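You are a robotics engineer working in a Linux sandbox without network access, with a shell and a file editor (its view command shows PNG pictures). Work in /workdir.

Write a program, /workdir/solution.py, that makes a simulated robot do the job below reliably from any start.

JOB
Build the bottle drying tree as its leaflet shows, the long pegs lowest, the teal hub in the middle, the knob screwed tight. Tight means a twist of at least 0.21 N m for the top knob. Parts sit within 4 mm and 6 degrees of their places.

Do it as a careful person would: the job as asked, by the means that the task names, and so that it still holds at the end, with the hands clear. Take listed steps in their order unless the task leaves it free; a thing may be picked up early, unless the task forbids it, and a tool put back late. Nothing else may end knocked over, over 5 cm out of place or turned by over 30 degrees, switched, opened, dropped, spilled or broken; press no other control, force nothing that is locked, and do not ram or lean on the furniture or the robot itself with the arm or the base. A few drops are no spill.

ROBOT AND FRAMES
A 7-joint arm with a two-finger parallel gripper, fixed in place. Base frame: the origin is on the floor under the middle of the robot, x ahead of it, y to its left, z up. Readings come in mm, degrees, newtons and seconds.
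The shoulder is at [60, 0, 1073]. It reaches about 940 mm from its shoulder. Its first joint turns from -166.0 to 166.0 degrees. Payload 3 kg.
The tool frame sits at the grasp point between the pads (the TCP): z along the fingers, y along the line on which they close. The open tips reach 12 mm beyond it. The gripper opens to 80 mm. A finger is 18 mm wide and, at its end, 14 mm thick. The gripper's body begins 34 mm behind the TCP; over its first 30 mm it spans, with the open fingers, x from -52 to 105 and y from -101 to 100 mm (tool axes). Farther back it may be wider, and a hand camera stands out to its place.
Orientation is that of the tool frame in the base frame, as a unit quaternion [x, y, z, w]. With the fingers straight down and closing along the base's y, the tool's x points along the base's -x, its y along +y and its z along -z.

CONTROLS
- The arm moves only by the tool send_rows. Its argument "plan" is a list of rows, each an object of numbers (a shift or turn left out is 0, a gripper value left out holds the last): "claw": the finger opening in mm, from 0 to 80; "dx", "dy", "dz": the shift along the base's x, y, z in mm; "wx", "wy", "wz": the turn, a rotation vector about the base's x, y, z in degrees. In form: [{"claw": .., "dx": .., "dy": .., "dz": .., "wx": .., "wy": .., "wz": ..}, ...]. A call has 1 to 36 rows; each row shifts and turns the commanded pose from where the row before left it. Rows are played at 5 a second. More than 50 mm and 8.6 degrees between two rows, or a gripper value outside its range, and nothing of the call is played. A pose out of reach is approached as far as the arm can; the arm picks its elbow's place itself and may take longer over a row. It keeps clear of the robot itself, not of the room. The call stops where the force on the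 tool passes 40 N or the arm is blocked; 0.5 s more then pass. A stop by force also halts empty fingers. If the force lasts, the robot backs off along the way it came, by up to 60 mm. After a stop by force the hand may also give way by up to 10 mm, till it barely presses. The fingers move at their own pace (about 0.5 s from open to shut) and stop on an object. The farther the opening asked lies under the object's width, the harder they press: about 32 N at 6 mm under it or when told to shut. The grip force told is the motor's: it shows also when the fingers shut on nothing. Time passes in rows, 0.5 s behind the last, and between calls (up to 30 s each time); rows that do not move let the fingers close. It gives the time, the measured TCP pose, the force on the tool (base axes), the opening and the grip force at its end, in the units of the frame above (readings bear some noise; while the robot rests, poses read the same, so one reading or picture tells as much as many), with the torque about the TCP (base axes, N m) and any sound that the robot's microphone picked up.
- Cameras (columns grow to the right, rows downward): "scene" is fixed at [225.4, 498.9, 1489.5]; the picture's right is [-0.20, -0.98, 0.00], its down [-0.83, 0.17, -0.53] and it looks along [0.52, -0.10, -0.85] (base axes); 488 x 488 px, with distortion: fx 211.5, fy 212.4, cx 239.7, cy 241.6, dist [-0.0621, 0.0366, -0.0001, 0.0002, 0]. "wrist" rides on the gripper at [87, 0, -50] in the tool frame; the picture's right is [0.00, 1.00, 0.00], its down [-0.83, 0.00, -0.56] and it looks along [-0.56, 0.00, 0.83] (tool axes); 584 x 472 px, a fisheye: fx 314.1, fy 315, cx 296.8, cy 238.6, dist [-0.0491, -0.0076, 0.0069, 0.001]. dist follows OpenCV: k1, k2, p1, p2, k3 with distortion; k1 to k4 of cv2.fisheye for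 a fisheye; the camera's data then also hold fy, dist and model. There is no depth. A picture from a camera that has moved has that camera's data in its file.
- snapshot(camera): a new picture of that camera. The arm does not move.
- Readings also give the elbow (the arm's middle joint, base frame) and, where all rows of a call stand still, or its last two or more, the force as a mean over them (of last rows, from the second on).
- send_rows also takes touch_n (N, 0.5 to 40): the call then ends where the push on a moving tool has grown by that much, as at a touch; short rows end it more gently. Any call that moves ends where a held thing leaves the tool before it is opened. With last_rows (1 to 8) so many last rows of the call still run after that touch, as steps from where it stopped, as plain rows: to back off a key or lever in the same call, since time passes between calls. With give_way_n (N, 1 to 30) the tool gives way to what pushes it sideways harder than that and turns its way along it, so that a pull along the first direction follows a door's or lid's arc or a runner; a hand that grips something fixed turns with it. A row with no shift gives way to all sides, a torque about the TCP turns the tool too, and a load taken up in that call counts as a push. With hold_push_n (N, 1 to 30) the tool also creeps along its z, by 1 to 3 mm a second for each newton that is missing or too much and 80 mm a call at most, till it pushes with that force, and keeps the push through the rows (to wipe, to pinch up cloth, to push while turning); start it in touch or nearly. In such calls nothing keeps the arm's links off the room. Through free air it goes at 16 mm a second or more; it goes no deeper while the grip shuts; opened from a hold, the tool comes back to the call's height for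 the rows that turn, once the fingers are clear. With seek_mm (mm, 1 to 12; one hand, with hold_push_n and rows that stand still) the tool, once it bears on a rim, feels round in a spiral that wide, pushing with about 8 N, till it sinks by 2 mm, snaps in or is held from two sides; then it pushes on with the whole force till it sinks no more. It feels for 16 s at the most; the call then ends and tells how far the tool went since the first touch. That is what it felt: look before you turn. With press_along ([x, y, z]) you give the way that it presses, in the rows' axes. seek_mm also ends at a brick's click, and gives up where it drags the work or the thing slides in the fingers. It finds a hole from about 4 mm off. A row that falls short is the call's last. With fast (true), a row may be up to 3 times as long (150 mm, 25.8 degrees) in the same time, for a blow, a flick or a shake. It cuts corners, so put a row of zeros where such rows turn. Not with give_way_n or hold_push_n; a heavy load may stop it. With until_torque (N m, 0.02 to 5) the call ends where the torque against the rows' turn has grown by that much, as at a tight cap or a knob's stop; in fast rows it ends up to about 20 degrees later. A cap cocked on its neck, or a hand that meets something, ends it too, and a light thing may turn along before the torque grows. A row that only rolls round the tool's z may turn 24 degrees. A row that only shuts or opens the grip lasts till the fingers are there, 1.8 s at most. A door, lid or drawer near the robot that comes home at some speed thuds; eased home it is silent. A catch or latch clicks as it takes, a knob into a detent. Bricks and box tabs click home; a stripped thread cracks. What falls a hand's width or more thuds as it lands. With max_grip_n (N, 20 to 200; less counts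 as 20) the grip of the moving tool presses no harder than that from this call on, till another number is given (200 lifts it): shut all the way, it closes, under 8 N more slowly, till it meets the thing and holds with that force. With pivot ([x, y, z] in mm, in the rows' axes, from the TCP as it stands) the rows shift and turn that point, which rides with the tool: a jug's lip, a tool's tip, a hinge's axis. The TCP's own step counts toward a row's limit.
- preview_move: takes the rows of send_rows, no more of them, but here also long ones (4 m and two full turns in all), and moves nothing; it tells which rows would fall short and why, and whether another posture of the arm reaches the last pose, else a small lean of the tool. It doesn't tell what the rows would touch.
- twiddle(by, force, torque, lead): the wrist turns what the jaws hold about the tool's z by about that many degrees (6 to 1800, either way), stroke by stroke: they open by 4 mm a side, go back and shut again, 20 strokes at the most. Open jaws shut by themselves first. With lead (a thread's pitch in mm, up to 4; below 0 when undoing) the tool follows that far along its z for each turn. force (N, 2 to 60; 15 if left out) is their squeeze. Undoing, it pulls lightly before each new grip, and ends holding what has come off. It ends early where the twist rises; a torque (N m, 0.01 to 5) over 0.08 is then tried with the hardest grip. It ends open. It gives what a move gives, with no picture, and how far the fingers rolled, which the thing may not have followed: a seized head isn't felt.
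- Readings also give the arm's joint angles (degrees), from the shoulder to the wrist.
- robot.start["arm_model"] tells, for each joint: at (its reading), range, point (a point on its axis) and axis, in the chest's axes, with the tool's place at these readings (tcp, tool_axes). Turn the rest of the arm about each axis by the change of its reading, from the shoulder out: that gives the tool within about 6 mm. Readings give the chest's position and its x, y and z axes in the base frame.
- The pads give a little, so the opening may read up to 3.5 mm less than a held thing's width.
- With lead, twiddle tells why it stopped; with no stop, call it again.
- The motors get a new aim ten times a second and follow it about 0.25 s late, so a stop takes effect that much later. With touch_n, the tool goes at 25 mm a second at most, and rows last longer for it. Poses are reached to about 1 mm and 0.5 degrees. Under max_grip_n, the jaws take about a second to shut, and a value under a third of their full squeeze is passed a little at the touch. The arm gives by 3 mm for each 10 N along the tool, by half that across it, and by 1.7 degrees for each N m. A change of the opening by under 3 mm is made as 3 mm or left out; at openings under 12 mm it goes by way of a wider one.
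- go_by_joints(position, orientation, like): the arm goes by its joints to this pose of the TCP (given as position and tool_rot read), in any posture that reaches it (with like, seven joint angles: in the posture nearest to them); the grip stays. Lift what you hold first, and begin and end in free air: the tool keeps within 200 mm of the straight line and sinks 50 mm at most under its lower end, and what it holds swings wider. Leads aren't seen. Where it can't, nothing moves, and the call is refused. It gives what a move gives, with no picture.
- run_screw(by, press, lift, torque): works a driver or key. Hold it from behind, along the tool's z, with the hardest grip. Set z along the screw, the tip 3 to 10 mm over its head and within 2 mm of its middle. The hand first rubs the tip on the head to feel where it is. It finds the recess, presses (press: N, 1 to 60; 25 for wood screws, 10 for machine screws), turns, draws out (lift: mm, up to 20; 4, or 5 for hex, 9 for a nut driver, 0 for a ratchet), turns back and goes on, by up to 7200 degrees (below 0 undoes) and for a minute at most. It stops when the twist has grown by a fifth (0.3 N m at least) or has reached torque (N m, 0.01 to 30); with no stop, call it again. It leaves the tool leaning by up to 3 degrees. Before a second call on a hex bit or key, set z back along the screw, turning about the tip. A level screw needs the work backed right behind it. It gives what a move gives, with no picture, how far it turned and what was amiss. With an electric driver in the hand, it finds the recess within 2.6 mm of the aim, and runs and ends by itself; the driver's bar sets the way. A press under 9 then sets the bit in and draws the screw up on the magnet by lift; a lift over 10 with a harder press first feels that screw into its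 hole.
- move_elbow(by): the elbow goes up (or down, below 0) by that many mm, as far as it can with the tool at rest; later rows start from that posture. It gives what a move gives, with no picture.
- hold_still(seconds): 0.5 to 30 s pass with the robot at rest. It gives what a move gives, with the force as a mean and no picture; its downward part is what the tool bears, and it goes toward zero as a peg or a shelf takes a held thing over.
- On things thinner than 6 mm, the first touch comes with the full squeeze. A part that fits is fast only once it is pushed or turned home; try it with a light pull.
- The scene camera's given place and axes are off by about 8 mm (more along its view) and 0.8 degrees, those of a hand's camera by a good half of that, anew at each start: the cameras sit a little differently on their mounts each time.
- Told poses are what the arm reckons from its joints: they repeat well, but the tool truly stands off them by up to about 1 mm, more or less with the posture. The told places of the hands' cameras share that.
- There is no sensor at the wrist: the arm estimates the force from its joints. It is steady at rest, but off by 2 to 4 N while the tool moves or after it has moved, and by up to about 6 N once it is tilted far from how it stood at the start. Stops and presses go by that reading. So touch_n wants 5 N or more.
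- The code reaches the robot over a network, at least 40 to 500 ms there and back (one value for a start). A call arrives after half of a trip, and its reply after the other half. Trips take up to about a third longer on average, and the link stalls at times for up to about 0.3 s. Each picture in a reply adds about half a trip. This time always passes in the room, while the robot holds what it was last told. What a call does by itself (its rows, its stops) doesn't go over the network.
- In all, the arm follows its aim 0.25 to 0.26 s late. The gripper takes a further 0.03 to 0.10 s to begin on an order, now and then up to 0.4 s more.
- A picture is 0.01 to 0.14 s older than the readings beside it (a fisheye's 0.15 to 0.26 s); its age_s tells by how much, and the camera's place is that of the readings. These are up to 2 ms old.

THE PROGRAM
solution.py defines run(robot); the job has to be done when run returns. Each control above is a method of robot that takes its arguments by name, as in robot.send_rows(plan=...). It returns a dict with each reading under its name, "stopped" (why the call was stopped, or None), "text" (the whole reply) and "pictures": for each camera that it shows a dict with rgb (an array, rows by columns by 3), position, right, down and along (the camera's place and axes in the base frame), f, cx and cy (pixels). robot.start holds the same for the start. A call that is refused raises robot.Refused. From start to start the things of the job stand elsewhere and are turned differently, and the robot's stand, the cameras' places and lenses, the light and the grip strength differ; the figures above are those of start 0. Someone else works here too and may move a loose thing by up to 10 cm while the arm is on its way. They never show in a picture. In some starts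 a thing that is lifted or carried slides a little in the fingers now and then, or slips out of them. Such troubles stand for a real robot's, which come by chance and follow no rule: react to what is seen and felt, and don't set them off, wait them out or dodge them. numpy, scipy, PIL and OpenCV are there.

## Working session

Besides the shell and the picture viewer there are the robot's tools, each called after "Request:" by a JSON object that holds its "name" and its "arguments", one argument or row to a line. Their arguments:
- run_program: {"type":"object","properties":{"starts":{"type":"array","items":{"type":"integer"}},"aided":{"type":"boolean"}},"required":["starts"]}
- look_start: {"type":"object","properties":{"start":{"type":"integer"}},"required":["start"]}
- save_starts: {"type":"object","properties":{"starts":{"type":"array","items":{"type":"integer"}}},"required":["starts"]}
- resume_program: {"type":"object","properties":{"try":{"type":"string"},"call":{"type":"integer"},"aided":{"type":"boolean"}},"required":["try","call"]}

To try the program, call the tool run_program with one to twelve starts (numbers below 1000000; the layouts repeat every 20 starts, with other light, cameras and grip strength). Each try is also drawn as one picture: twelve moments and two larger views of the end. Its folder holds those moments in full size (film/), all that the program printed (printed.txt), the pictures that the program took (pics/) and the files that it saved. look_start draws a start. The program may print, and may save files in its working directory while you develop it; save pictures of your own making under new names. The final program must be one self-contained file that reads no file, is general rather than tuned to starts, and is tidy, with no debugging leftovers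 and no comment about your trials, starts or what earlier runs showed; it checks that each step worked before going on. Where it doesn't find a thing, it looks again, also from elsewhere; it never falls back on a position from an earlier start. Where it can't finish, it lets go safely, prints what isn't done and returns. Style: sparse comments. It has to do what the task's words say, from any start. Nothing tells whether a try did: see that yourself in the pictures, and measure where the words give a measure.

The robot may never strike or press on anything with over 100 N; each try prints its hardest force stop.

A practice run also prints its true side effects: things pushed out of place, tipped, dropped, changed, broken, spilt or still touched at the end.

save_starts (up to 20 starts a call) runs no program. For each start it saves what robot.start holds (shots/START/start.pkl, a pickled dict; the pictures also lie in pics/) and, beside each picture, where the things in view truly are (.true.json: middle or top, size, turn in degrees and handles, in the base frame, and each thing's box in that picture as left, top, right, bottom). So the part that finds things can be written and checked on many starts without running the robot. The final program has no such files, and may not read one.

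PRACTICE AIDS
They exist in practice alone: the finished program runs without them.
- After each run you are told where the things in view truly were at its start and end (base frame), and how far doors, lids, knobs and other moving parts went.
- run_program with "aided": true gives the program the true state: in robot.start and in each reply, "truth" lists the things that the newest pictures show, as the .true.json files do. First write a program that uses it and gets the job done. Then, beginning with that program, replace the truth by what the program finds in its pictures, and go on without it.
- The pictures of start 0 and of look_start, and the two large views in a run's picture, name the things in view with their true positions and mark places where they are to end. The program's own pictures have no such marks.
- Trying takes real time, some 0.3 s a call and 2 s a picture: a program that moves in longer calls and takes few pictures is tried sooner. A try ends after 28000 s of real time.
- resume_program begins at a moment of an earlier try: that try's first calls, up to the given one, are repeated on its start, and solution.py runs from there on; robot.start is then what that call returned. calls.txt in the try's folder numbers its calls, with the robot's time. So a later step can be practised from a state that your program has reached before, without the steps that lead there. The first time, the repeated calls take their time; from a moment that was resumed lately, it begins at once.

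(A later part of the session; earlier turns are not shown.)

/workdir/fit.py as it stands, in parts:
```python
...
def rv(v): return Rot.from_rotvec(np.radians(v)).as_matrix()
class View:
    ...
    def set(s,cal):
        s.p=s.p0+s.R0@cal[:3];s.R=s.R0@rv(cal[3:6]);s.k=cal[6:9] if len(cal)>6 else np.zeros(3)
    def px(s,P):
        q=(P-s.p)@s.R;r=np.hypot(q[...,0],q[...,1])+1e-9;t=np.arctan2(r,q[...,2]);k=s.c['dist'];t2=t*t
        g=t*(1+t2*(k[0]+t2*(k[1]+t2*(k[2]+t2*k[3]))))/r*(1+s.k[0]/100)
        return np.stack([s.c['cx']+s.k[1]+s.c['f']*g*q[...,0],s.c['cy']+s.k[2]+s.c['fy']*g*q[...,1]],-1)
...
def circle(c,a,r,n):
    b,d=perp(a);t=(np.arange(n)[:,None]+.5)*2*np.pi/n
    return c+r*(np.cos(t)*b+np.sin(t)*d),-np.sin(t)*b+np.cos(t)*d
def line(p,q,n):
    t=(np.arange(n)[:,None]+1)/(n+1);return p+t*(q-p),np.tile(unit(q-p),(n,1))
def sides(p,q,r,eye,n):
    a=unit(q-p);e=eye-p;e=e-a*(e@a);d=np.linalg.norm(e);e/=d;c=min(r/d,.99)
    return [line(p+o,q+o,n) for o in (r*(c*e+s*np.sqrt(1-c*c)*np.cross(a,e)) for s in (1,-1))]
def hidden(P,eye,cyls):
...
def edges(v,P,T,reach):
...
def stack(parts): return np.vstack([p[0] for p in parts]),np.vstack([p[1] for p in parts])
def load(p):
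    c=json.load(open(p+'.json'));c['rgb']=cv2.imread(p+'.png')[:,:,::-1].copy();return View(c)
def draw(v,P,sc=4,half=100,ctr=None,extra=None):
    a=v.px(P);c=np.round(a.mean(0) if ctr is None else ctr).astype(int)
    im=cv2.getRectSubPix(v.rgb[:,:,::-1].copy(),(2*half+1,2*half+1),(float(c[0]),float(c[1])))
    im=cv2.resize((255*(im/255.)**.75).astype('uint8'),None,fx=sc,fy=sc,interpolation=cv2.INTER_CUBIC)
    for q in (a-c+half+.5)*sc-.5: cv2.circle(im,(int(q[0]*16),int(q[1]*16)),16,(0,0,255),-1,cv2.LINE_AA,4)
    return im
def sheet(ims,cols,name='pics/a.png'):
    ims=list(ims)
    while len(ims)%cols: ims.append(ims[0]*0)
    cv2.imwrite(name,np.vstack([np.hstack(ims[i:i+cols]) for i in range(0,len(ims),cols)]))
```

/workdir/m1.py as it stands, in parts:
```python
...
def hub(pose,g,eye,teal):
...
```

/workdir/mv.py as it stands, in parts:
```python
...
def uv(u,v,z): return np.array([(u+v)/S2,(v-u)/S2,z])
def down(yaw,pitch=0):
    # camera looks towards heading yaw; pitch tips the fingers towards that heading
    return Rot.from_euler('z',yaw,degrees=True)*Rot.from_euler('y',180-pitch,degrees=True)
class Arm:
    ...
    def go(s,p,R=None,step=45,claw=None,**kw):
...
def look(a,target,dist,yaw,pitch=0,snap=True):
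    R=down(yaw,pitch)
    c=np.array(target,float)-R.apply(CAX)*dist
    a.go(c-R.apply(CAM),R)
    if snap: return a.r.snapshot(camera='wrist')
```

View /workdir/pics/a.png

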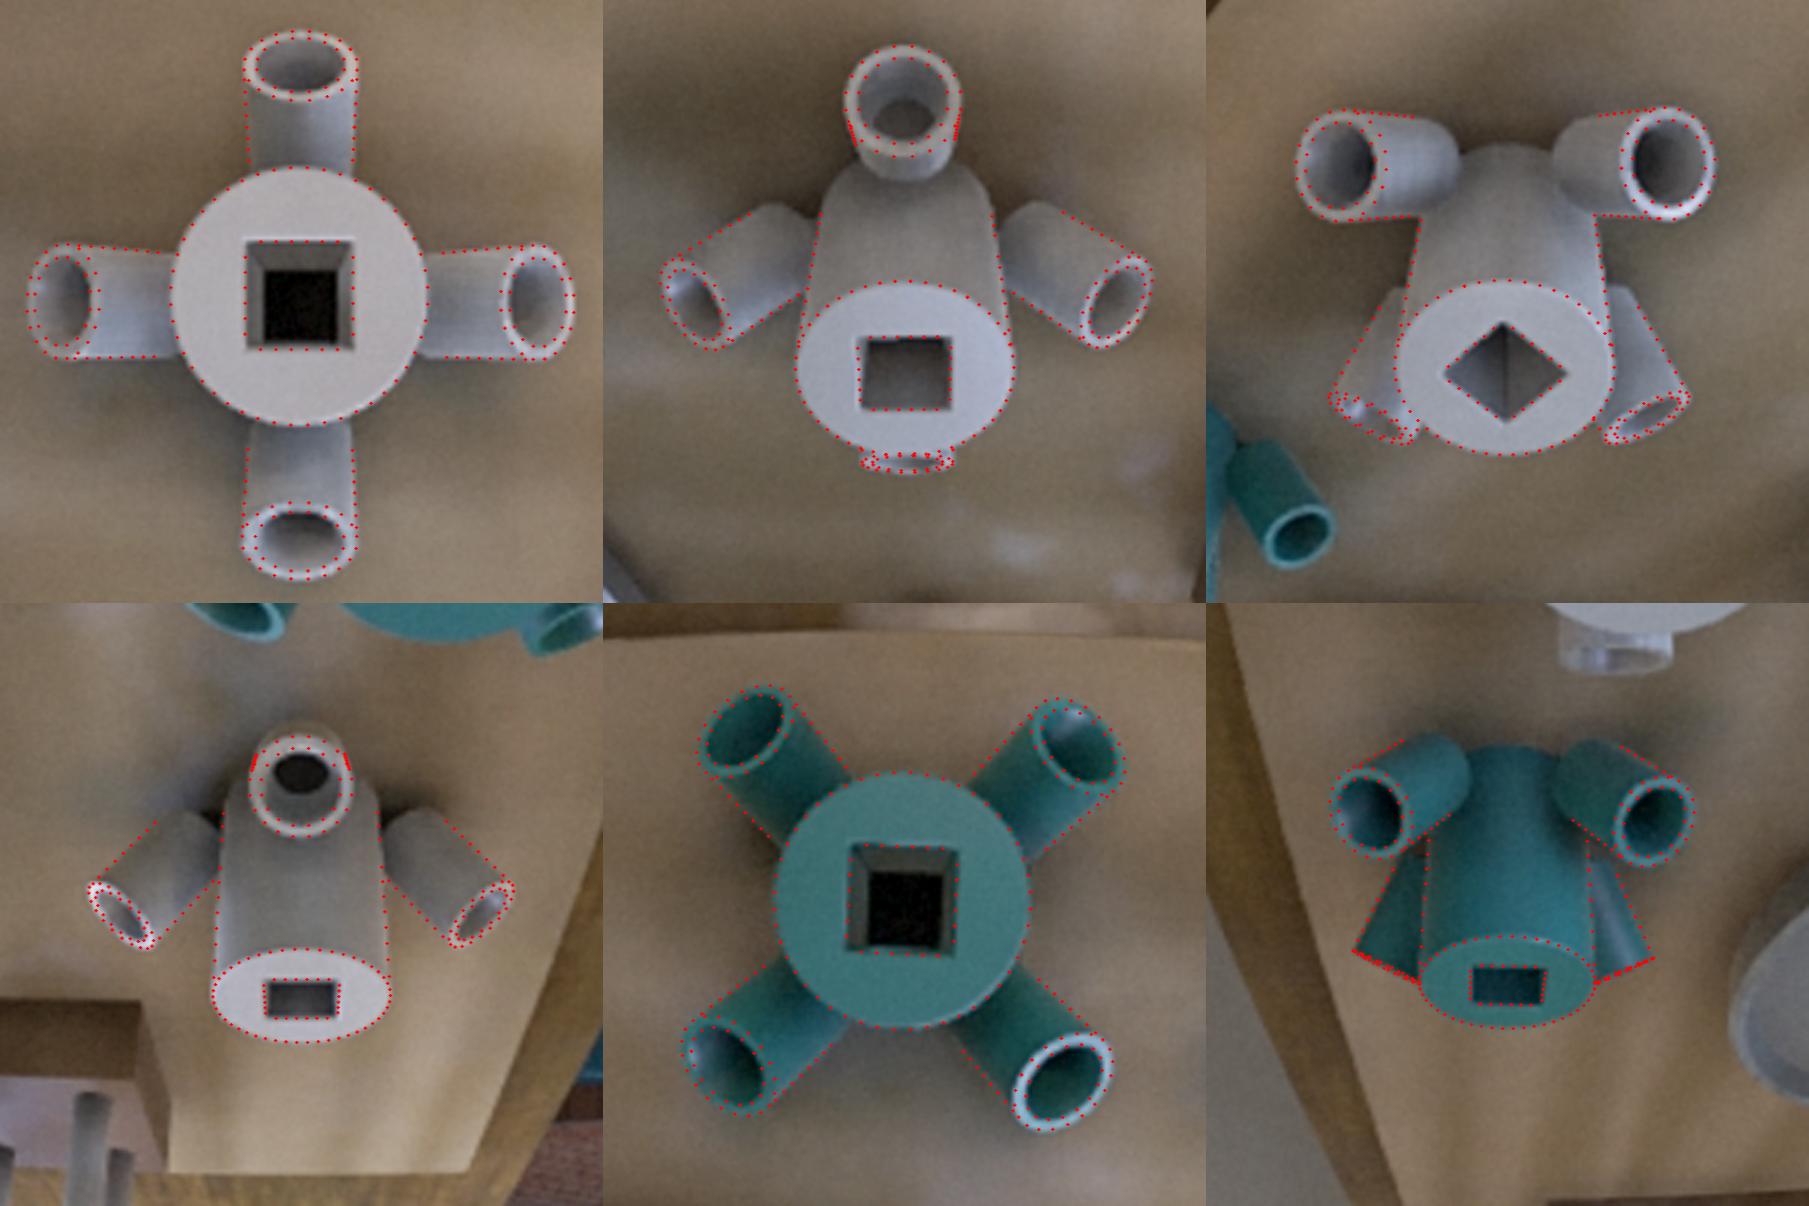

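```bash
cd /workdir; cat mv.py > solution.py; cat >> solution.py <<'E'
import pickle
LOG=[]
def snap(a,tag):
    r=a.r.hold_still(seconds=.5);c=a.r.snapshot(camera='wrist')['pictures']['wrist']
    LOG.append((tag,{k:v for k,v in r.items() if k!='pictures'},c))
    R=Rot.from_quat(r['tool_rot']).as_matrix()
    print(tag,'cam in tool',np.round(R.T@(c['position']-np.array(r['position'])),2),'world diff',np.round(c['position']-np.array(r['position'])-R@[86.3,0,-51.1],2))
def run(robot):
    a=Arm(robot)
    a.go(uv(-100,480,1080),down(45))
    for row in [{}]*3+[{'dx':.2}]*5+[{'dx':-.2}]*5+[{'dz':.5}]*3+[{'dz':-.5}]*3+[{'dy':2}]*3+[{'dy':-2}]*3+[{'wx':.3}]*3:
        r=robot.send_rows(plan=[row or {'dx':0}]);r2=robot.hold_still(seconds=.5)
        print(row,r['position'],r2['position'],r2['tool_rot'],r2['ft_force'],r2['time_s'])
    a.last=r2
    h=(244,421,790)
    for yaw,pitch,d,o in [(45,-34,150,0),(45,0,170,0),(-20,0,170,0),(-20,0,170,60),(100,0,170,0),(100,0,170,-60),(170,0,170,0),(135,20,200,0),(100,-30,170,0),(45,0,250,0)]:
        look(a,np.array(h)+down(yaw).apply([0,o,0]),d,yaw,pitch,False);snap(a,'hub')
    a.go(uv(-50,450,1050),down(45))
    h=(456,400,935)
    for yaw,pitch,d in [(45,-34,140),(45,0,120),(0,0,120),(90,0,120),(135,0,120),(90,20,130),(45,30,130),(0,20,130)]:
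        look(a,h,d,yaw,pitch,False);snap(a,'post')
    a.go(uv(-50,450,1050),down(45))
    for yaw,pitch,d in [(45,10,220),(0,10,220)]:
        look(a,(456,400,790),d,yaw,pitch,False);snap(a,'dish')
    pickle.dump(LOG,open('log.pkl','wb'))
E
```

```text
(no output)
```

Request:
{"name": "run_program", "arguments": {
  "starts": [3]
}}

```text
start 3: the program ran to its end; ended at 128 s after 119 calls; force stops 0; side effects: none; picture: runs/006_start3/film.png
truly, at the start (base frame, mm): long peg middle [187.0, 569.0, 824.0], turned -45.0 degrees; long peg middle [219.0, 537.0, 824.0], turned -45.0 degrees; long peg middle [219.0, 601.0, 824.0], turned -45.0 degrees; long peg middle [251.0, 569.0, 824.0], turned -45.0 degrees; peg hub middle [346.0, 537.0, 788.0], turned -45.0 degrees; short peg middle [548.0, 138.0, 807.0], turned -45.0 degrees; short peg middle [580.0, 106.0, 807.0], turned -45.0 degrees; short peg middle [580.0, 170.0, 807.0], turned -45.0 degrees; short peg middle [612.0, 138.0, 807.0], turned -45.0 degrees; peg hub middle [306.0, 333.0, 788.0], turned -138.0 degrees; short peg middle [612.0, 202.0, 807.0], turned -45.0 degrees; short peg middle [643.0, 170.0, 807.0], turned -45.0 degrees; short peg middle [643.0, 233.0, 807.0], turned -45.0 degrees; short peg middle [675.0, 202.0, 807.0], turned -45.0 degrees; peg hub middle [244.0, 421.0, 788.0], turned -45.0 degrees; top knob middle [576.0, 293.0, 773.0], turned -45.0 degrees
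truly, at the end (base frame, mm): long peg middle [187.0, 569.0, 824.0], turned -45.0 degrees; long peg middle [219.0, 537.0, 824.0], turned -46.0 degrees; long peg middle [219.0, 601.0, 824.0], turned -45.0 degrees; long peg middle [251.0, 569.0, 824.0], turned -45.0 degrees; peg hub middle [346.0, 537.0, 788.0], turned -45.0 degrees; short peg middle [548.0, 138.0, 807.0], turned -45.0 degrees; short peg middle [580.0, 106.0, 807.0], turned -45.0 degrees; short peg middle [580.0, 170.0, 807.0], turned -45.0 degrees; short peg middle [612.0, 138.0, 807.0], turned -45.0 degrees; peg hub middle [306.0, 333.0, 788.0], turned -138.0 degrees; short peg middle [612.0, 202.0, 807.0], turned -45.0 degrees; short peg middle [643.0, 170.0, 807.0], turned -45.0 degrees; peg hub middle [244.0, 421.0, 788.0], turned -45.0 degrees; top knob middle [576.0, 293.0, 773.0], turned -45.0 degrees; drip dish middle [456.0, 400.0, 857.0], turned -45.0 degrees; drying tree parts board middle [421.0, 364.0, 770.0], turned -45.0 degrees
ff [-0.65 -0.03  0.45]
go [237.3 458.9 873. ] -> [237.3, 459.2, 873.8] [56.9, 23.1, 17.3, 117.3, -20.5, 69.9, -13.0] [-1.0, 1.8, -0.5] 86.4
hub cam in tool [ 87.19   0.55 -51.15] world diff [-0.41 -0.83  0.49]
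go [206.5 383.5 947.5] -> [206.0, 382.6, 947.3] [52.4, -12.8, 17.3, 153.1, 6.1, 38.9, 19.3] [-0.7, 0.5, -2.1] 90.0
hub cam in tool [ 87.    -0.2  -51.36] world diff [-0.35 -0.64  0.25]
go [ 282.8  353.6 1050. ] -> [283.6, 353.5, 1049.7] [47.4, -21.3, 9.9, 144.1, 4.3, 57.1, 9.0] [-2.5, 0.6, -1.1] 92.6
go [487.2 431.2 985.1] -> [487.2, 431.4, 985.9] [43.2, 38.8, 2.9, 72.3, -1.4, 103.0, 1.5] [-1.4, 1.1, 0.3] 94.4
post cam in tool [ 8.739e+01  1.000e-02 -5.108e+01] world diff [-0.66 -0.64  0.59]
go [470.  414.  984.6] -> [469.2, 414.0, 983.1] [41.8, 11.4, 3.6, 117.5, -1.1, 51.1, 1.2] [-0.8, 0.3, -1.6] 97.4
post cam in tool [ 86.94  -0.   -51.43] world diff [-0.45 -0.45  0.33]
go [475.8 400.  984.6] -> [475.7, 400.5, 984.3] [44.0, 10.6, -0.1, 118.2, -0.1, 51.3, 43.8] [-1.0, 1.3, -0.7] 100.6
post cam in tool [ 86.7   -0.16 -51.33] world diff [-0.4  -0.16  0.23]
go [456.  419.8 984.6] -> [457.3, 419.5, 984.5] [37.3, 10.8, 9.6, 118.2, -2.4, 51.3, -41.7] [-1.2, -0.9, 1.7] 105.1
post cam in tool [ 86.82   0.67 -51.23] world diff [-0.67 -0.52  0.13]
go [442.  414.  984.6] -> [441.7, 414.6, 984.4] [33.6, 8.7, 14.1, 121.3, -2.5, 50.5, -86.0] [-0.5, 0.1, 1.3] 108.3
post cam in tool [ 86.4    0.96 -51.45] world diff [-0.61 -0.75  0.35]
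go [456.  393.5 994.3] -> [455.4, 392.5, 994.8] [29.6, 2.2, 13.1, 132.0, 25.7, 34.8, -66.9] [-1.1, 1.0, -0.8] 111.7
post cam in tool [ 86.32   0.52 -51.31] world diff [-0.52 -0.09  0.19]
go [444.2 388.2 992.2] -> [443.7, 388.3, 992.5] [29.1, -1.4, 16.2, 145.5, -1.1, 6.1, 1.3] [-0.1, -0.4, -0.9] 114.9
post cam in tool [ 86.27  -0.11 -51.7 ] world diff [-0.12 -0.26  0.54]
go [449.5 400.  994.3] -> [450.0, 400.5, 993.5] [28.6, 2.8, 19.3, 131.4, -27.0, 35.3, 68.7] [0.4, -1.3, -1.4] 118.0
post cam in tool [ 86.32  -0.26 -51.61] world diff [-0.19 -0.26  0.47]
go [ 282.8  353.6 1050. ] -> [282.3, 353.7, 1050.2] [44.7, -21.9, 12.7, 144.4, 5.4, 56.8, 8.1] [-0.7, 0.3, -0.7] 121.4
go [414.5 358.5 914.3] -> [414.8, 358.2, 914.4] [37.2, 4.3, 7.9, 143.1, -1.2, 22.9, 1.3] [-1.8, -1.7, 0.4] 123.1
dish cam in tool [ 86.48   0.1  -51.25] world diff [-0.21 -0.07  0.12]
go [397.3 400.  914.3] -> [397.7, 400.6, 914.4] [46.0, 7.8, 4.6, 136.4, -16.5, 30.5, 64.7] [-1.6, -1.2, 0.8] 126.3
dish cam in tool [ 86.47  -0.51 -51.38] world diff [-0.22 -0.51  0.25]
```

```bash
cd /workdir; grep -v "^go" runs/006*/printed.txt | cut -c1-150; ls runs/006*
```

```text
{} [268.4, 409.7, 1079.8] [268.4, 409.7, 1079.8] [-0.382, 0.924, 0.003, -0.001] [-0.2, -0.3, -0.7] 3.8
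{} [268.4, 409.7, 1079.8] [268.4, 409.7, 1079.8] [-0.382, 0.924, 0.003, -0.001] [-0.1, -0.2, -0.7] 5.8
{} [268.4, 409.7, 1079.8] [268.4, 409.7, 1079.8] [-0.382, 0.924, 0.003, -0.001] [-0.5, -0.4, -0.8] 7.8
{'dx': 0.2} [268.4, 409.7, 1079.8] [268.4, 409.7, 1079.8] [-0.382, 0.924, 0.003, -0.001] [-0.5, -0.2, -0.8] 9.8
{'dx': 0.2} [268.4, 409.7, 1079.8] [268.4, 409.7, 1079.8] [-0.382, 0.924, 0.003, -0.001] [-0.2, -0.3, -0.8] 11.7
{'dx': 0.2} [268.4, 409.7, 1079.8] [268.4, 409.7, 1079.8] [-0.382, 0.924, 0.003, -0.001] [-0.2, -0.2, -0.9] 13.7
{'dx': 0.2} [269.5, 409.8, 1079.8] [269.5, 409.8, 1079.8] [-0.382, 0.924, 0.003, -0.001] [-0.9, 0.7, -0.1] 15.7
{'dx': 0.2} [269.5, 409.8, 1079.8] [269.5, 409.8, 1079.8] [-0.382, 0.924, 0.003, -0.001] [-0.8, 0.7, 0.0] 17.6
{'dx': -0.2} [269.5, 409.8, 1079.8] [269.5, 409.8, 1079.8] [-0.382, 0.924, 0.003, -0.001] [-0.9, 0.7, -0.1] 19.7
{'dx': -0.2} [269.5, 409.8, 1079.8] [269.5, 409.8, 1079.8] [-0.382, 0.924, 0.003, -0.001] [-0.7, 0.7, -0.2] 21.6
{'dx': -0.2} [269.5, 409.8, 1079.8] [269.5, 409.8, 1079.8] [-0.382, 0.924, 0.003, -0.001] [-0.8, 0.9, 0.0] 23.6
{'dx': -0.2} [268.3, 409.8, 1079.8] [268.4, 409.8, 1079.8] [-0.382, 0.924, 0.003, -0.001] [-1.7, 0.7, 0.8] 25.6
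{'dx': -0.2} [268.4, 409.8, 1079.8] [268.4, 409.8, 1079.8] [-0.382, 0.924, 0.003, -0.001] [-1.8, 0.5, 0.8] 27.6
{'dz': 0.5} [268.4, 409.7, 1080.9] [268.4, 409.8, 1080.8] [-0.382, 0.924, 0.003, -0.001] [-1.3, -0.8, -0.3] 29.5
{'dz': 0.5} [268.4, 409.8, 1080.8] [268.4, 409.8, 1080.8] [-0.382, 0.924, 0.003, -0.001] [-1.5, -0.8, -0.4] 31.5
{'dz': 0.5} [268.5, 409.8, 1081.8] [268.5, 409.8, 1081.7] [-0.382, 0.924, 0.003, -0.001] [-0.9, -1.5, -1.0] 33.5
{'dz': -0.5} [268.3, 409.9, 1080.6] [268.3, 410.0, 1080.7] [-0.382, 0.924, 0.003, -0.001] [0.3, 0.3, 0.1] 35.5
{'dz': -0.5} [268.3, 410.0, 1080.7] [268.3, 410.0, 1080.7] [-0.382, 0.924, 0.003, -0.001] [0.3, 0.5, 0.3] 37.4
{'dz': -0.5} [268.5, 409.8, 1079.7] [268.5, 409.9, 1079.8] [-0.382, 0.924, 0.003, -0.001] [-1.5, 1.0, 0.8] 39.4
{'dy': 2} [268.6, 412.5, 1080.1] [268.6, 412.4, 1080.0] [-0.382, 0.924, 0.003, -0.001] [-1.1, -1.5, -0.1] 41.4
{'dy': 2} [269.1, 414.3, 1079.8] [269.1, 414.2, 1079.9] [-0.382, 0.924, 0.003, -0.001] [-1.0, -1.9, 1.1] 43.4
{'dy': 2} [268.9, 416.4, 1079.9] [268.9, 416.3, 1080.0] [-0.382, 0.924, 0.003, -0.001] [-1.7, 0.9, 0.0] 45.4
{'dy': -2} [268.8, 414.3, 1080.3] [268.8, 414.3, 1080.1] [-0.382, 0.924, 0.003, -0.001] [0.0, 1.4, -0.7] 47.4
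{'dy': -2} [268.8, 412.2, 1080.1] [268.8, 412.4, 1080.0] [-0.382, 0.924, 0.003, -0.001] [-0.7, 3.3, 0.1] 49.4
{'dy': -2} [268.8, 410.1, 1080.1] [268.8, 410.3, 1080.1] [-0.382, 0.924, 0.003, -0.001] [-1.3, 3.3, -0.1] 51.4
{'wx': 0.3} [268.8, 410.3, 1080.1] [268.8, 410.3, 1080.1] [-0.382, 0.924, 0.003, -0.001] [-1.3, 3.4, -0.1] 53.4
{'wx': 0.3} [268.8, 410.1, 1080.0] [268.8, 410.1, 1080.1] [-0.382, 0.924, 0.007, 0.001] [-1.8, 1.7, -1.0] 55.4
{'wx': 0.3} [268.8, 410.1, 1080.1] [268.8, 410.1, 1080.1] [-0.382, 0.924, 0.007, 0.001] [-1.9, 1.4, -1.0] 57.3
hub cam in tool [ 87.28  -0.28 -51.04] world diff [-0.39 -0.8   0.49]
hub cam in tool [ 86.65  -0.11 -51.17] world diff [-0.17 -0.32  0.07]
hub cam in tool [ 86.37  -0.81 -51.39] world diff [-0.34 -0.73  0.29]
hub cam in tool [ 86.56  -0.72 -51.11] world diff [-0.49 -0.58  0.01]
hub cam in tool [ 86.72   0.72 -51.23] world diff [-0.63 -0.54  0.13]
hub cam in tool [ 86.58   0.39 -51.23] world diff [-0.33 -0.34  0.13]
hub cam in tool [ 85.79   0.45 -51.41] world diff [-0.59 -0.36  0.3 ]
hub cam in tool [ 85.74   0.48 -51.37] world diff [-0.65 -0.03  0.45]
hub cam in tool [ 87.19   0.55 -51.15] world diff [-0.41 -0.83  0.49]
hub cam in tool [ 87.    -0.2  -51.36] world diff [-0.35 -0.64  0.25]
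post cam in tool [ 8.739e+01  1.000e-02 -5.108e+01] world diff [-0.66 -0.64  0.59]
post cam in tool [ 86.94  -0.   -51.43] world diff [-0.45 -0.45  0.33]
post cam in tool [ 86.7   -0.16 -51.33] world diff [-0.4  -0.16  0.23]
post cam in tool [ 86.82   0.67 -51.23] world diff [-0.67 -0.52  0.13]
post cam in tool [ 86.4    0.96 -51.45] world diff [-0.61 -0.75  0.35]
post cam in tool [ 86.32   0.52 -51.31] world diff [-0.52 -0.09  0.19]
post cam in tool [ 86.27  -0.11 -51.7 ] world diff [-0.12 -0.26  0.54]
post cam in tool [ 86.32  -0.26 -51.61] world diff [-0.19 -0.26  0.47]
dish cam in tool [ 86.48   0.1  -51.25] world diff [-0.21 -0.07  0.12]
dish cam in tool [ 86.47  -0.51 -51.38] world diff [-0.22 -0.51  0.25]
calls.txt
film
film.png
log.pkl
pics
printed.txt
solution.py
```

```bash
cd /workdir; cat >> fit.py <<'E'
def solve(x,terms,x0,sig,reaches):
    """terms: (view, param indices, model(x)->(P,T,ok))"""
    x=x.copy()
    for reach in reaches:
        H=np.diag(1/sig**2);L=[]
        for v,idx,model in terms:
            P,T,ok=model(x,True);e,n,w=edges(v,P,T,reach);w=w*ok;a=v.px(P);r=((a-e)*n).sum(1);J=np.zeros((len(P),len(x)))
            for i in idx:
                y=x.copy();y[i]+=.01;P2=model(y,False)[0];J[:,i]=((v.px(P2)-a)*n).sum(1)/.01
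            L.append((J,r,w))
        J,r,w=np.vstack([l[0] for l in L]),np.concatenate([l[1] for l in L]),np.concatenate([l[2] for l in L]);d=np.zeros(len(x))
        for c in (reach/2,reach/3,reach/4,reach/4):
            W=w/(1+((r+J@d)/max(c,.4))**2)
            d=np.linalg.solve(H+J.T@(J*W[:,None]),-J.T@(W*r)-H@(x-x0))
        x+=d
    return x,np.median(abs(r+J@d)[w>.5]),np.sqrt(np.diag(np.linalg.inv(H+J.T@(J*W[:,None]))))
E
cat > m2.py <<'E'
from fit import *
import pickle,sys
np.set_printoptions(suppress=True,precision=2,linewidth=150)
exec(open('m1.py').read().split('obs=')[0])
LOG=pickle.load(open('runs/006_start3/log.pkl','rb'))
for mode in ('cam','tcp'):
  for fs in (1e-3,2):
    V=[]
    for tag,r,c in LOG:
        if tag!='hub':continue
        v=View(c)
        if mode=='tcp':
            Rt=v.R0@Rot.from_euler('ZXY',[90,-34.2,0],degrees=True).as_matrix().T
            v.p0=np.array(r['position'])+Rt@[86.3,0,-51.1]
        V.append(v)
    x=np.r_[1.3,1.8,-1,-.15,.44,.27,0,0,0,17.5,7.3,35,38.4,31.4,9.2,7.15,243.4,419.3,762,-45,np.zeros(3*len(V))]
    sig=np.r_[5,5,5,1,1,1,fs,fs,fs,np.ones(7)*3,5,5,5,5,np.ones(3*len(V))*.3]
    def mk(i):
        def m(x,vis):
            v=V[i];v.set(x[:9]);v.p=v.p+x[20+3*i:23+3*i];P,T,cy=hub(x[16:20],x[9:16],v.p,0)
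            return P,T,(~hidden(P,v.p,cy) if vis else None)
        return V[i],list(range(23-3))+[20+3*i,21+3*i,22+3*i],m
    x,e,sd=solve(x,[mk(i) for i in range(len(V))],x,sig,[4,3,3,2,2,2,1.5,1.5])
    print(mode,e,x[:9],x[9:16],x[16:20]);print('   sd',sd[:20]);print(x[20:].reshape(-1,3).T)
E
time python3 m2.py
```

```text
cam 0.21452303747994506 [ 1.45  2.52 -3.42 -0.17  0.44  0.08  0.    0.    0.  ] [17.93  7.46 35.02 39.25 30.98  9.48  7.3 ] [243.33 419.34 762.72 -45.  ]
   sd [0.23 0.31 0.72 0.08 0.06 0.13 0.   0.   0.   0.07 0.05 0.22 0.14 0.11 0.04 0.05 0.14 0.13 0.41 0.14]
[[ 0.32 -0.16 -0.05 -0.05 -0.23 -0.21 -0.13 -0.15  0.68 -0.03]
 [-0.41  0.2   0.1   0.16  0.16 -0.07  0.13 -0.35  0.03  0.06]
 [-0.18  0.08 -0.02 -0.03  0.11  0.03  0.16 -0.1  -0.04 -0.02]]
cam 0.2131879824089209 [ 1.44  2.54 -3.64 -0.23  0.47  0.08  0.14  0.16  0.32] [17.93  7.46 35.03 39.25 30.97  9.47  7.3 ] [243.33 419.34 762.73 -45.01]
   sd [0.23 0.32 0.97 0.26 0.31 0.13 0.48 1.66 1.4  0.07 0.05 0.23 0.15 0.11 0.04 0.05 0.14 0.13 0.41 0.14]
[[ 0.32 -0.16 -0.05 -0.05 -0.22 -0.22 -0.12 -0.15  0.68 -0.03]
 [-0.41  0.2   0.11  0.15  0.16 -0.07  0.13 -0.35  0.02  0.05]
 [-0.19  0.08 -0.02 -0.01  0.1   0.04  0.17 -0.1  -0.05 -0.01]]
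tcp 0.21526804137353073 [ 1.35  2.29 -2.63 -0.15  0.43  0.12  0.    0.    0.  ] [17.91  7.46 35.02 39.22 30.98  9.47  7.29] [243.78 419.88 761.78 -45.05]
   sd [0.23 0.31 0.72 0.07 0.06 0.13 0.   0.   0.   0.07 0.05 0.22 0.14 0.11 0.04 0.04 0.14 0.13 0.41 0.14]
[[ 0.49 -0.11 -0.01 -0.1  -0.44 -0.17 -0.11 -0.11  0.58 -0.01]
 [-0.52  0.39  0.08  0.18  0.02 -0.08  0.12 -0.22  0.07 -0.04]
 [-0.08  0.06  0.03 -0.11  0.   -0.04  0.15 -0.06  0.09 -0.05]]
tcp 0.2126379452595624 [ 1.36  2.31 -3.11 -0.23  0.45  0.12  0.3   0.16  0.42] [17.91  7.46 35.04 39.2  30.97  9.47  7.29] [243.79 419.89 761.8  -45.05]
   sd [0.22 0.32 0.98 0.26 0.31 0.13 0.48 1.66 1.4  0.07 0.05 0.23 0.15 0.11 0.04 0.05 0.14 0.13 0.41 0.14]
[[ 0.48 -0.11 -0.   -0.11 -0.43 -0.19 -0.11 -0.1   0.59 -0.03]
 [-0.52  0.41  0.09  0.17  0.02 -0.09  0.13 -0.22  0.07 -0.05]
 [-0.12  0.05  0.02 -0.08  0.01 -0.01  0.14 -0.04  0.08 -0.05]]
real	0m14.434s
user	0m15.140s
sys	0m0.263s
```

```bash
cd /workdir; cat > m3.py <<'E'
from fit import *
import pickle,sys
np.set_printoptions(suppress=True,precision=2,linewidth=150)
LOG=pickle.load(open('runs/006_start3/log.pkl','rb'))
def post(pose,g,eye):
    h,z1,h2,z2,rs,z3,rt,z4,rc,zc,ro,ri,zr=g
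    o=np.array([pose[0],pose[1],762]);M=rv([0,0,pose[2]]);parts=[];ok=[]
    sq=((1,1),(-1,1),(-1,-1),(1,-1))
    C=lambda h,z:[o+M@[h*x,h*y,z] for x,y in sq]
    c0,c1,c2=C(h,25),C(h,z1),C(h2,z2)
    for i in range(4):
        n1=M@np.r_[np.add(sq[i],sq[i-1])/2,0];n2=M@np.r_[np.add(sq[i],sq[(i+1)%4])/2,0]
        f1,f2=(eye-c1[i])@n1>0,(eye-c1[i])@n2>0
        parts+=[line(c0[i],c1[i],20),line(c1[i],c1[i-1],6),line(c2[i],c2[i-1],5)];ok+=[f1 or f2]*20+[f1 or (eye-c1[i])@(n1+Z*.5)>0]*6+[True]*5
    parts+=sides(o+z2*Z,o+z3*Z,rs,eye,6)+[circle(o+z4*Z,Z,rt,16),circle(o+zc*Z,Z,rc,30),circle(o+zr*Z,Z,ro,60),circle(o+zr*Z,Z,ri,60)]
    P,T=stack(parts);ok=np.r_[ok,np.ones(len(P)-len(ok),bool)]
    return P,T,ok,[(o,o+z1*Z,h),(o,o+z3*Z,rs)]
V=[View(c) for tag,r,c in LOG if tag!='hub']
x=np.r_[1.45,2.5,-3.4,-.17,.44,.08,0,0,0, 7,170,5.5,174,4,189,3.2,190,18,14,85,81,14, 455.5,398.5,-45,np.zeros(3*len(V))]
sig=np.r_[.3,.3,.5,.1,.1,.1,1e-3,1e-3,1e-3,np.ones(13)*3,5,5,5,np.ones(3*len(V))*.3]
def mk(i):
    def m(x,vis):
        v=V[i];v.set(x[:9]);v.p=v.p+x[25+3*i:28+3*i];P,T,ok,cy=post(x[22:25],x[9:22],v.p)
        return P,T,(ok&~hidden(P,v.p,cy) if vis else None)
    return V[i],list(range(25))+[25+3*i,26+3*i,27+3*i],m
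terms=[mk(i) for i in range(len(V))]
if len(sys.argv)>1: x[9:22]=eval(sys.argv[1])
x,e,sd=solve(x,terms,x,sig,[5,4,3,3,2,2,2,1.5,1.5])
print(e,x[:9],x[9:22],x[22:25]);print('   sd',sd[:25]);print(x[25:].reshape(-1,3).T)
ims=[]
for i in (0,1,2,5,6,7):
    v,_,m=terms[i];P,T,ok=m(x,True);ims.append(draw(v,P[ok],6,40,v.px(np.r_[x[22:24],938])))
for i in (8,9):
    v,_,m=terms[i];P,T,ok=m(x,True);ims.append(cv2.resize(draw(v,P[ok],2,140,v.px(np.r_[x[22:24],780])),(486,486)))
sheet(ims,4)
E
time python3 m3.py
```

```text
0.2910166773484072 [ 1.75  2.51 -3.25  0.01  0.34  0.21 -0.    0.    0.  ] [  7.01 174.32   7.07 174.4    4.04 189.     3.01 191.35  19.5   16.83  87.52  80.77  13.71] [454.95 398.16 -44.99]
   sd [0.16 0.21 0.34 0.04 0.04 0.04 0.   0.   0.   0.03 0.29 0.06 0.29 0.07 3.   0.05 0.29 0.14 0.61 0.21 0.19 0.5  0.15 0.15 0.33]
[[ 0.5   0.34  0.27  0.05  0.08 -0.29 -0.61 -0.09 -0.33  0.09]
 [-0.59 -0.25 -0.38 -0.04  0.03 -0.07  0.44  0.05  0.42  0.39]
 [ 0.04 -0.1   0.07 -0.01  0.09  0.08 -0.03 -0.08 -0.07 -0.1 ]]
real	0m3.164s
user	0m3.966s
sys	0m0.085s
```

View /workdir/pics/a.png

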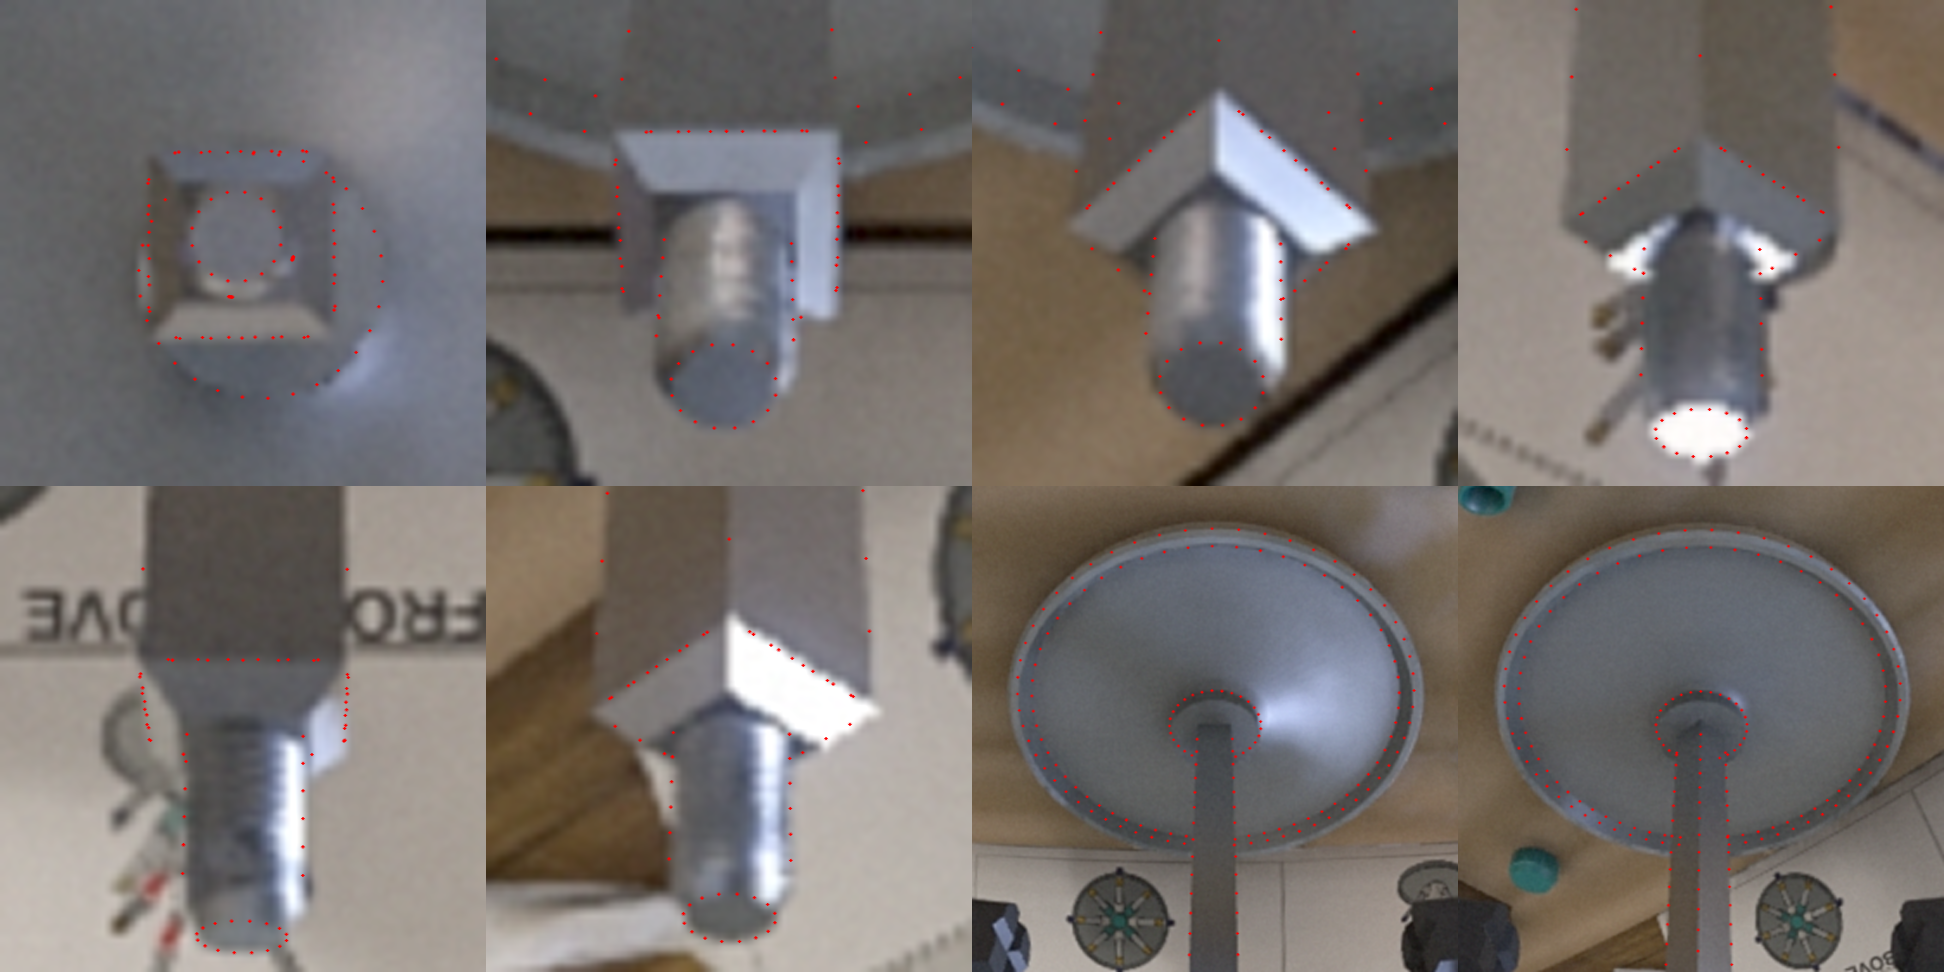

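```bash
cd /workdir; python3 m3.py "[7,174.3,4.6,178.5,4,189,3,191.2,18,22.5,88,84,21]" | head -1; cp pics/a.png pics/b.png
python3 - <<'E'
from fit import *
ims=[]
for n,c,h in [(59,(612,170,830),110),(69,(219,569,840),110),(50,(576,293,773),40),(48,(576,293,773),40),(54,(612,202,850),40),(64,(219,537,885),40)]:
    v=load(f'runs/004_start3/pics/{n:03d}_wrist');v.set(np.r_[1.45,2.5,-3.4,-.17,.44,.08,0,0,0])
    ims.append(cv2.resize(draw(v,np.array([c],float),6,h),(600,600),interpolation=cv2.INTER_AREA))
sheet(ims,3)
a=cv2.imread('pics/a.png');b=cv2.imread('pics/b.png')[486:,:1800];cv2.imwrite('pics/a.png',np.vstack([a,b]))
E
```

```text
0.23478064494774095 [ 1.87  2.53 -3.3  -0.02  0.33  0.23 -0.    0.    0.  ] [  7.01 174.48   4.55 177.54   4.05 189.     3.01 191.47  18.89  22.74  89.48  84.79  21.46] [454.83 398.26 -44.93]
```

View /workdir/pics/a.png

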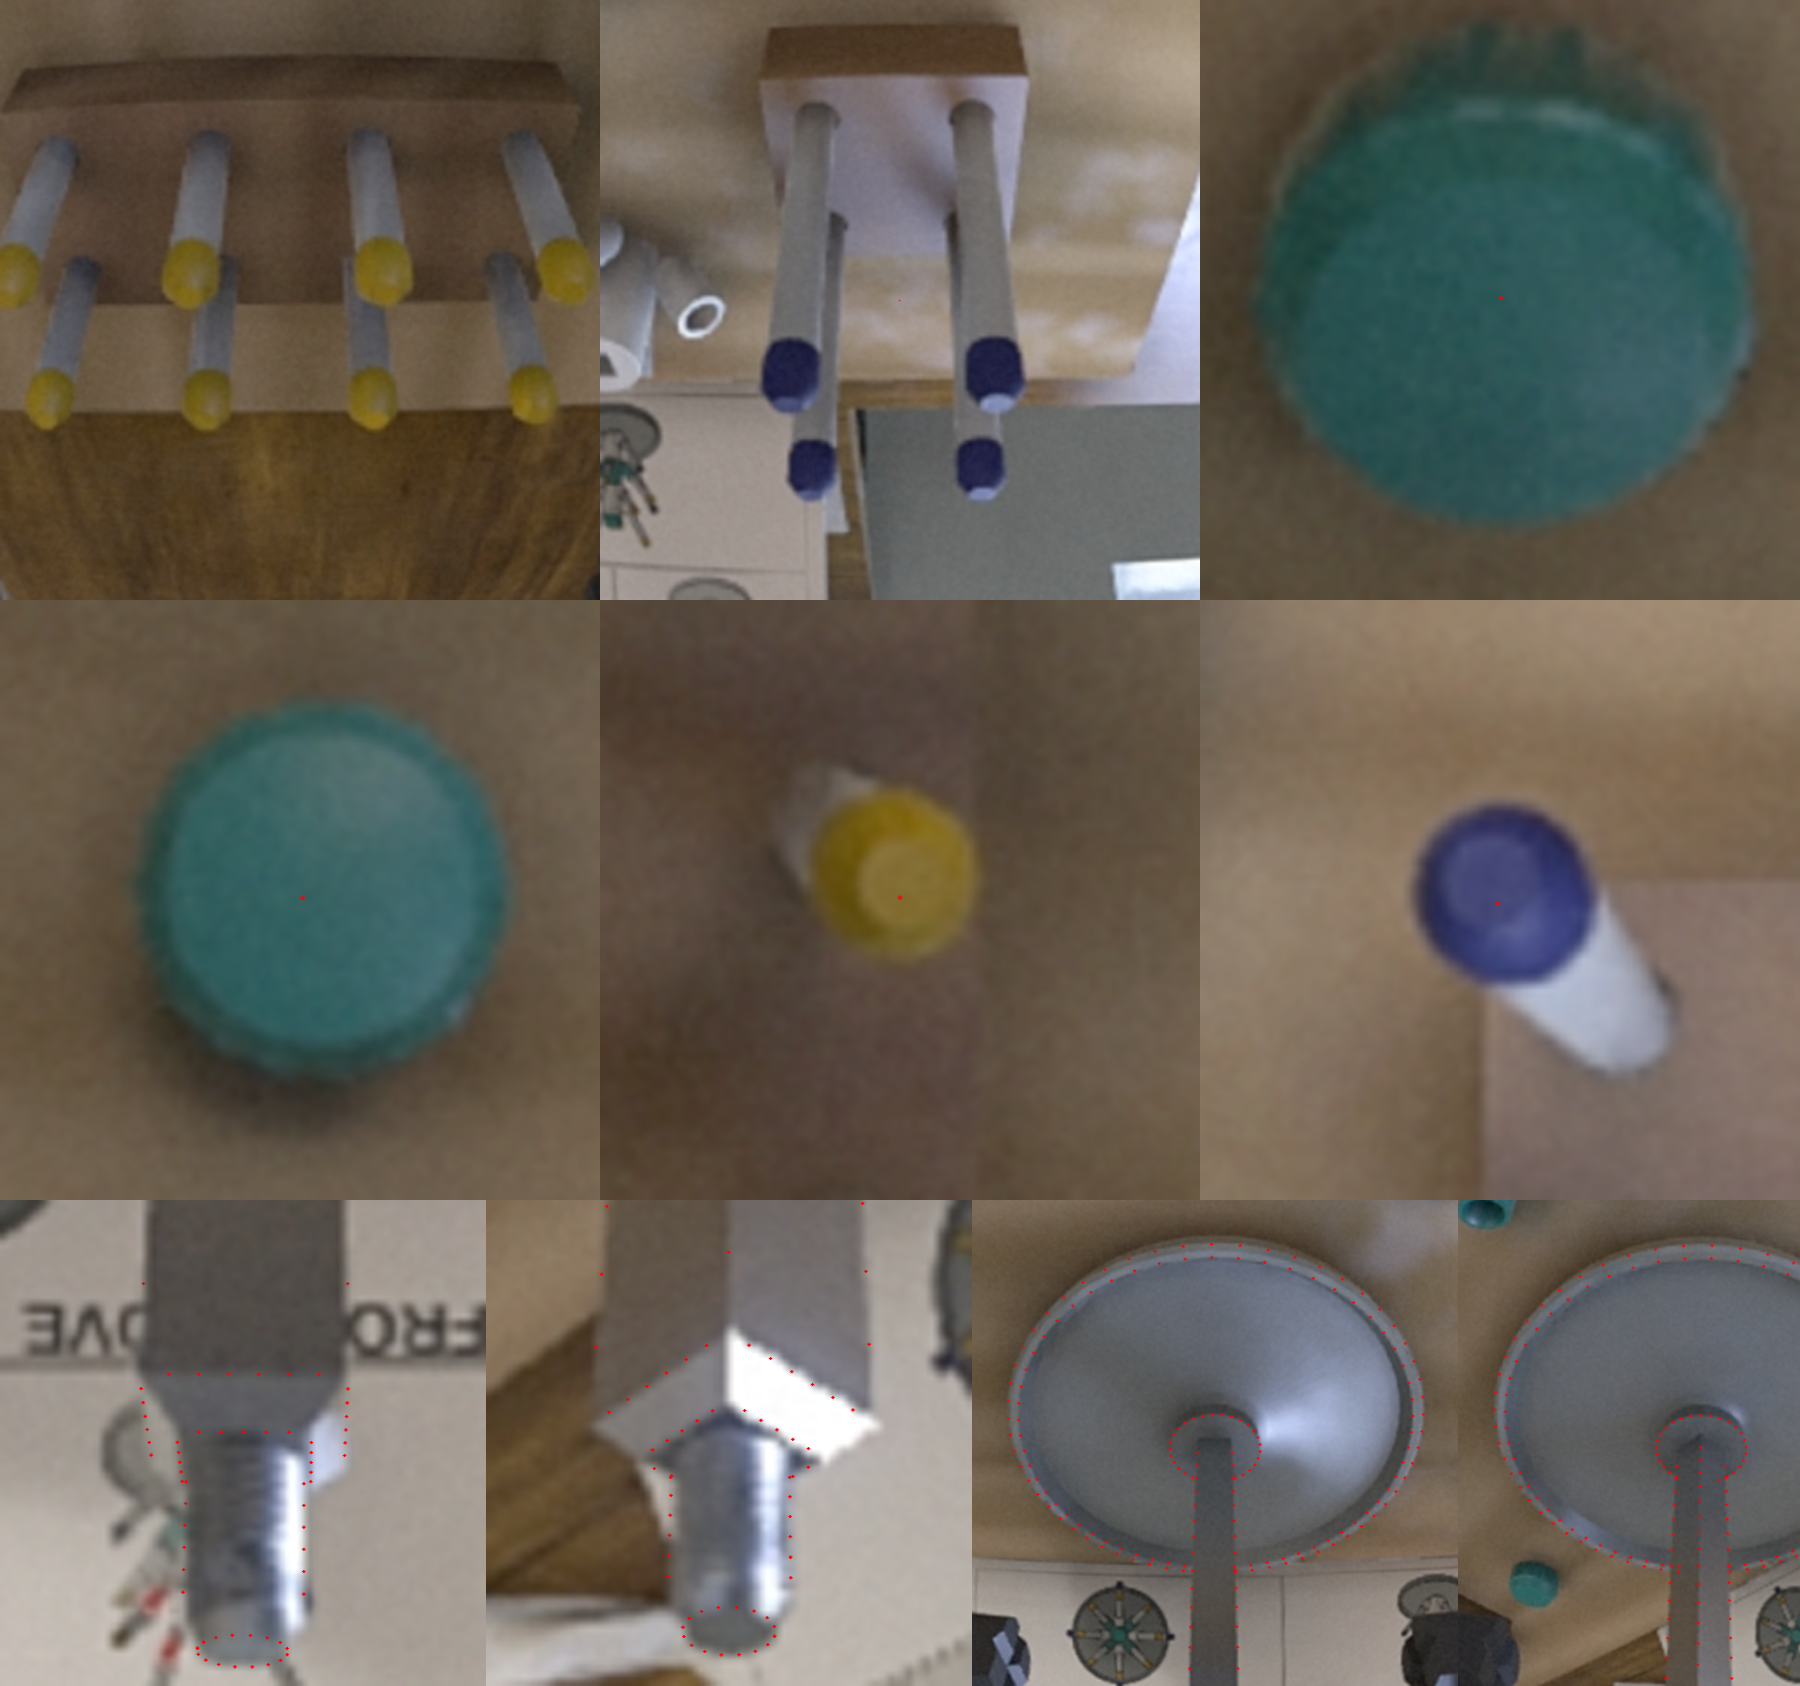

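```bash
cd /workdir
cat mv.py > solution.py; cat >> solution.py <<'E'
def show(r): print('   ',r['stopped'],r['position'],r['ft_force'],r['moment'],r['finger_gap'],r['grasp_force'],[l for l in r['text'].split('\n') if l.split(':')[0] not in r],{k:v for k,v in r.items() if 'sound' in k})
def run(robot):
    a=Arm(robot)
    h=np.array([243.8,419.9,762]);P=np.array([455.3,398.8,762])
    a.go(h+[0,0,150],down(90),claw=60)
    a.go(h+[0,0,60]);a.go(h+[0,0,46],step=8)
    show(robot.hold_still(seconds=1))
    a.last=robot.send_rows(plan=[{'claw':0}]);show(a.last)
    robot.snapshot(camera='wrist')
    a.go(h+[0,0,260],down(90));show(robot.hold_still(seconds=1));robot.snapshot(camera='wrist')
    a.go(P+[0,0,260],down(90));a.go(P+[0,0,240],down(90),step=10);robot.snapshot(camera='wrist')
    for z in (225,215,205,190,175,165):
        show(a.go(P+[0,0,z],down(90),step=3,touch_n=8))
    robot.snapshot(camera='wrist')
    a.last=robot.send_rows(plan=[{'claw':60}]);show(a.last);robot.snapshot(camera='wrist')
    show(robot.hold_still(seconds=1))
    a.go(P+[0,0,260])
    look(a,P+[0,0,60],250,90,10)
    a.go(uv(-100,500,1050),down(45))
    g=np.array([219,537,762.])+[-.3,-1,0]
    a.go(g+[0,0,160],down(45),claw=30)
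    a.go(g+[0,0,108],step=10)
    a.last=robot.send_rows(plan=[{'claw':0}]);show(a.last);robot.snapshot(camera='wrist')
    for z in (112,120,140,160):
        show(a.go(g+[0,0,z],step=4))
    robot.snapshot(camera='wrist')
E
```

```text
(no output)
```

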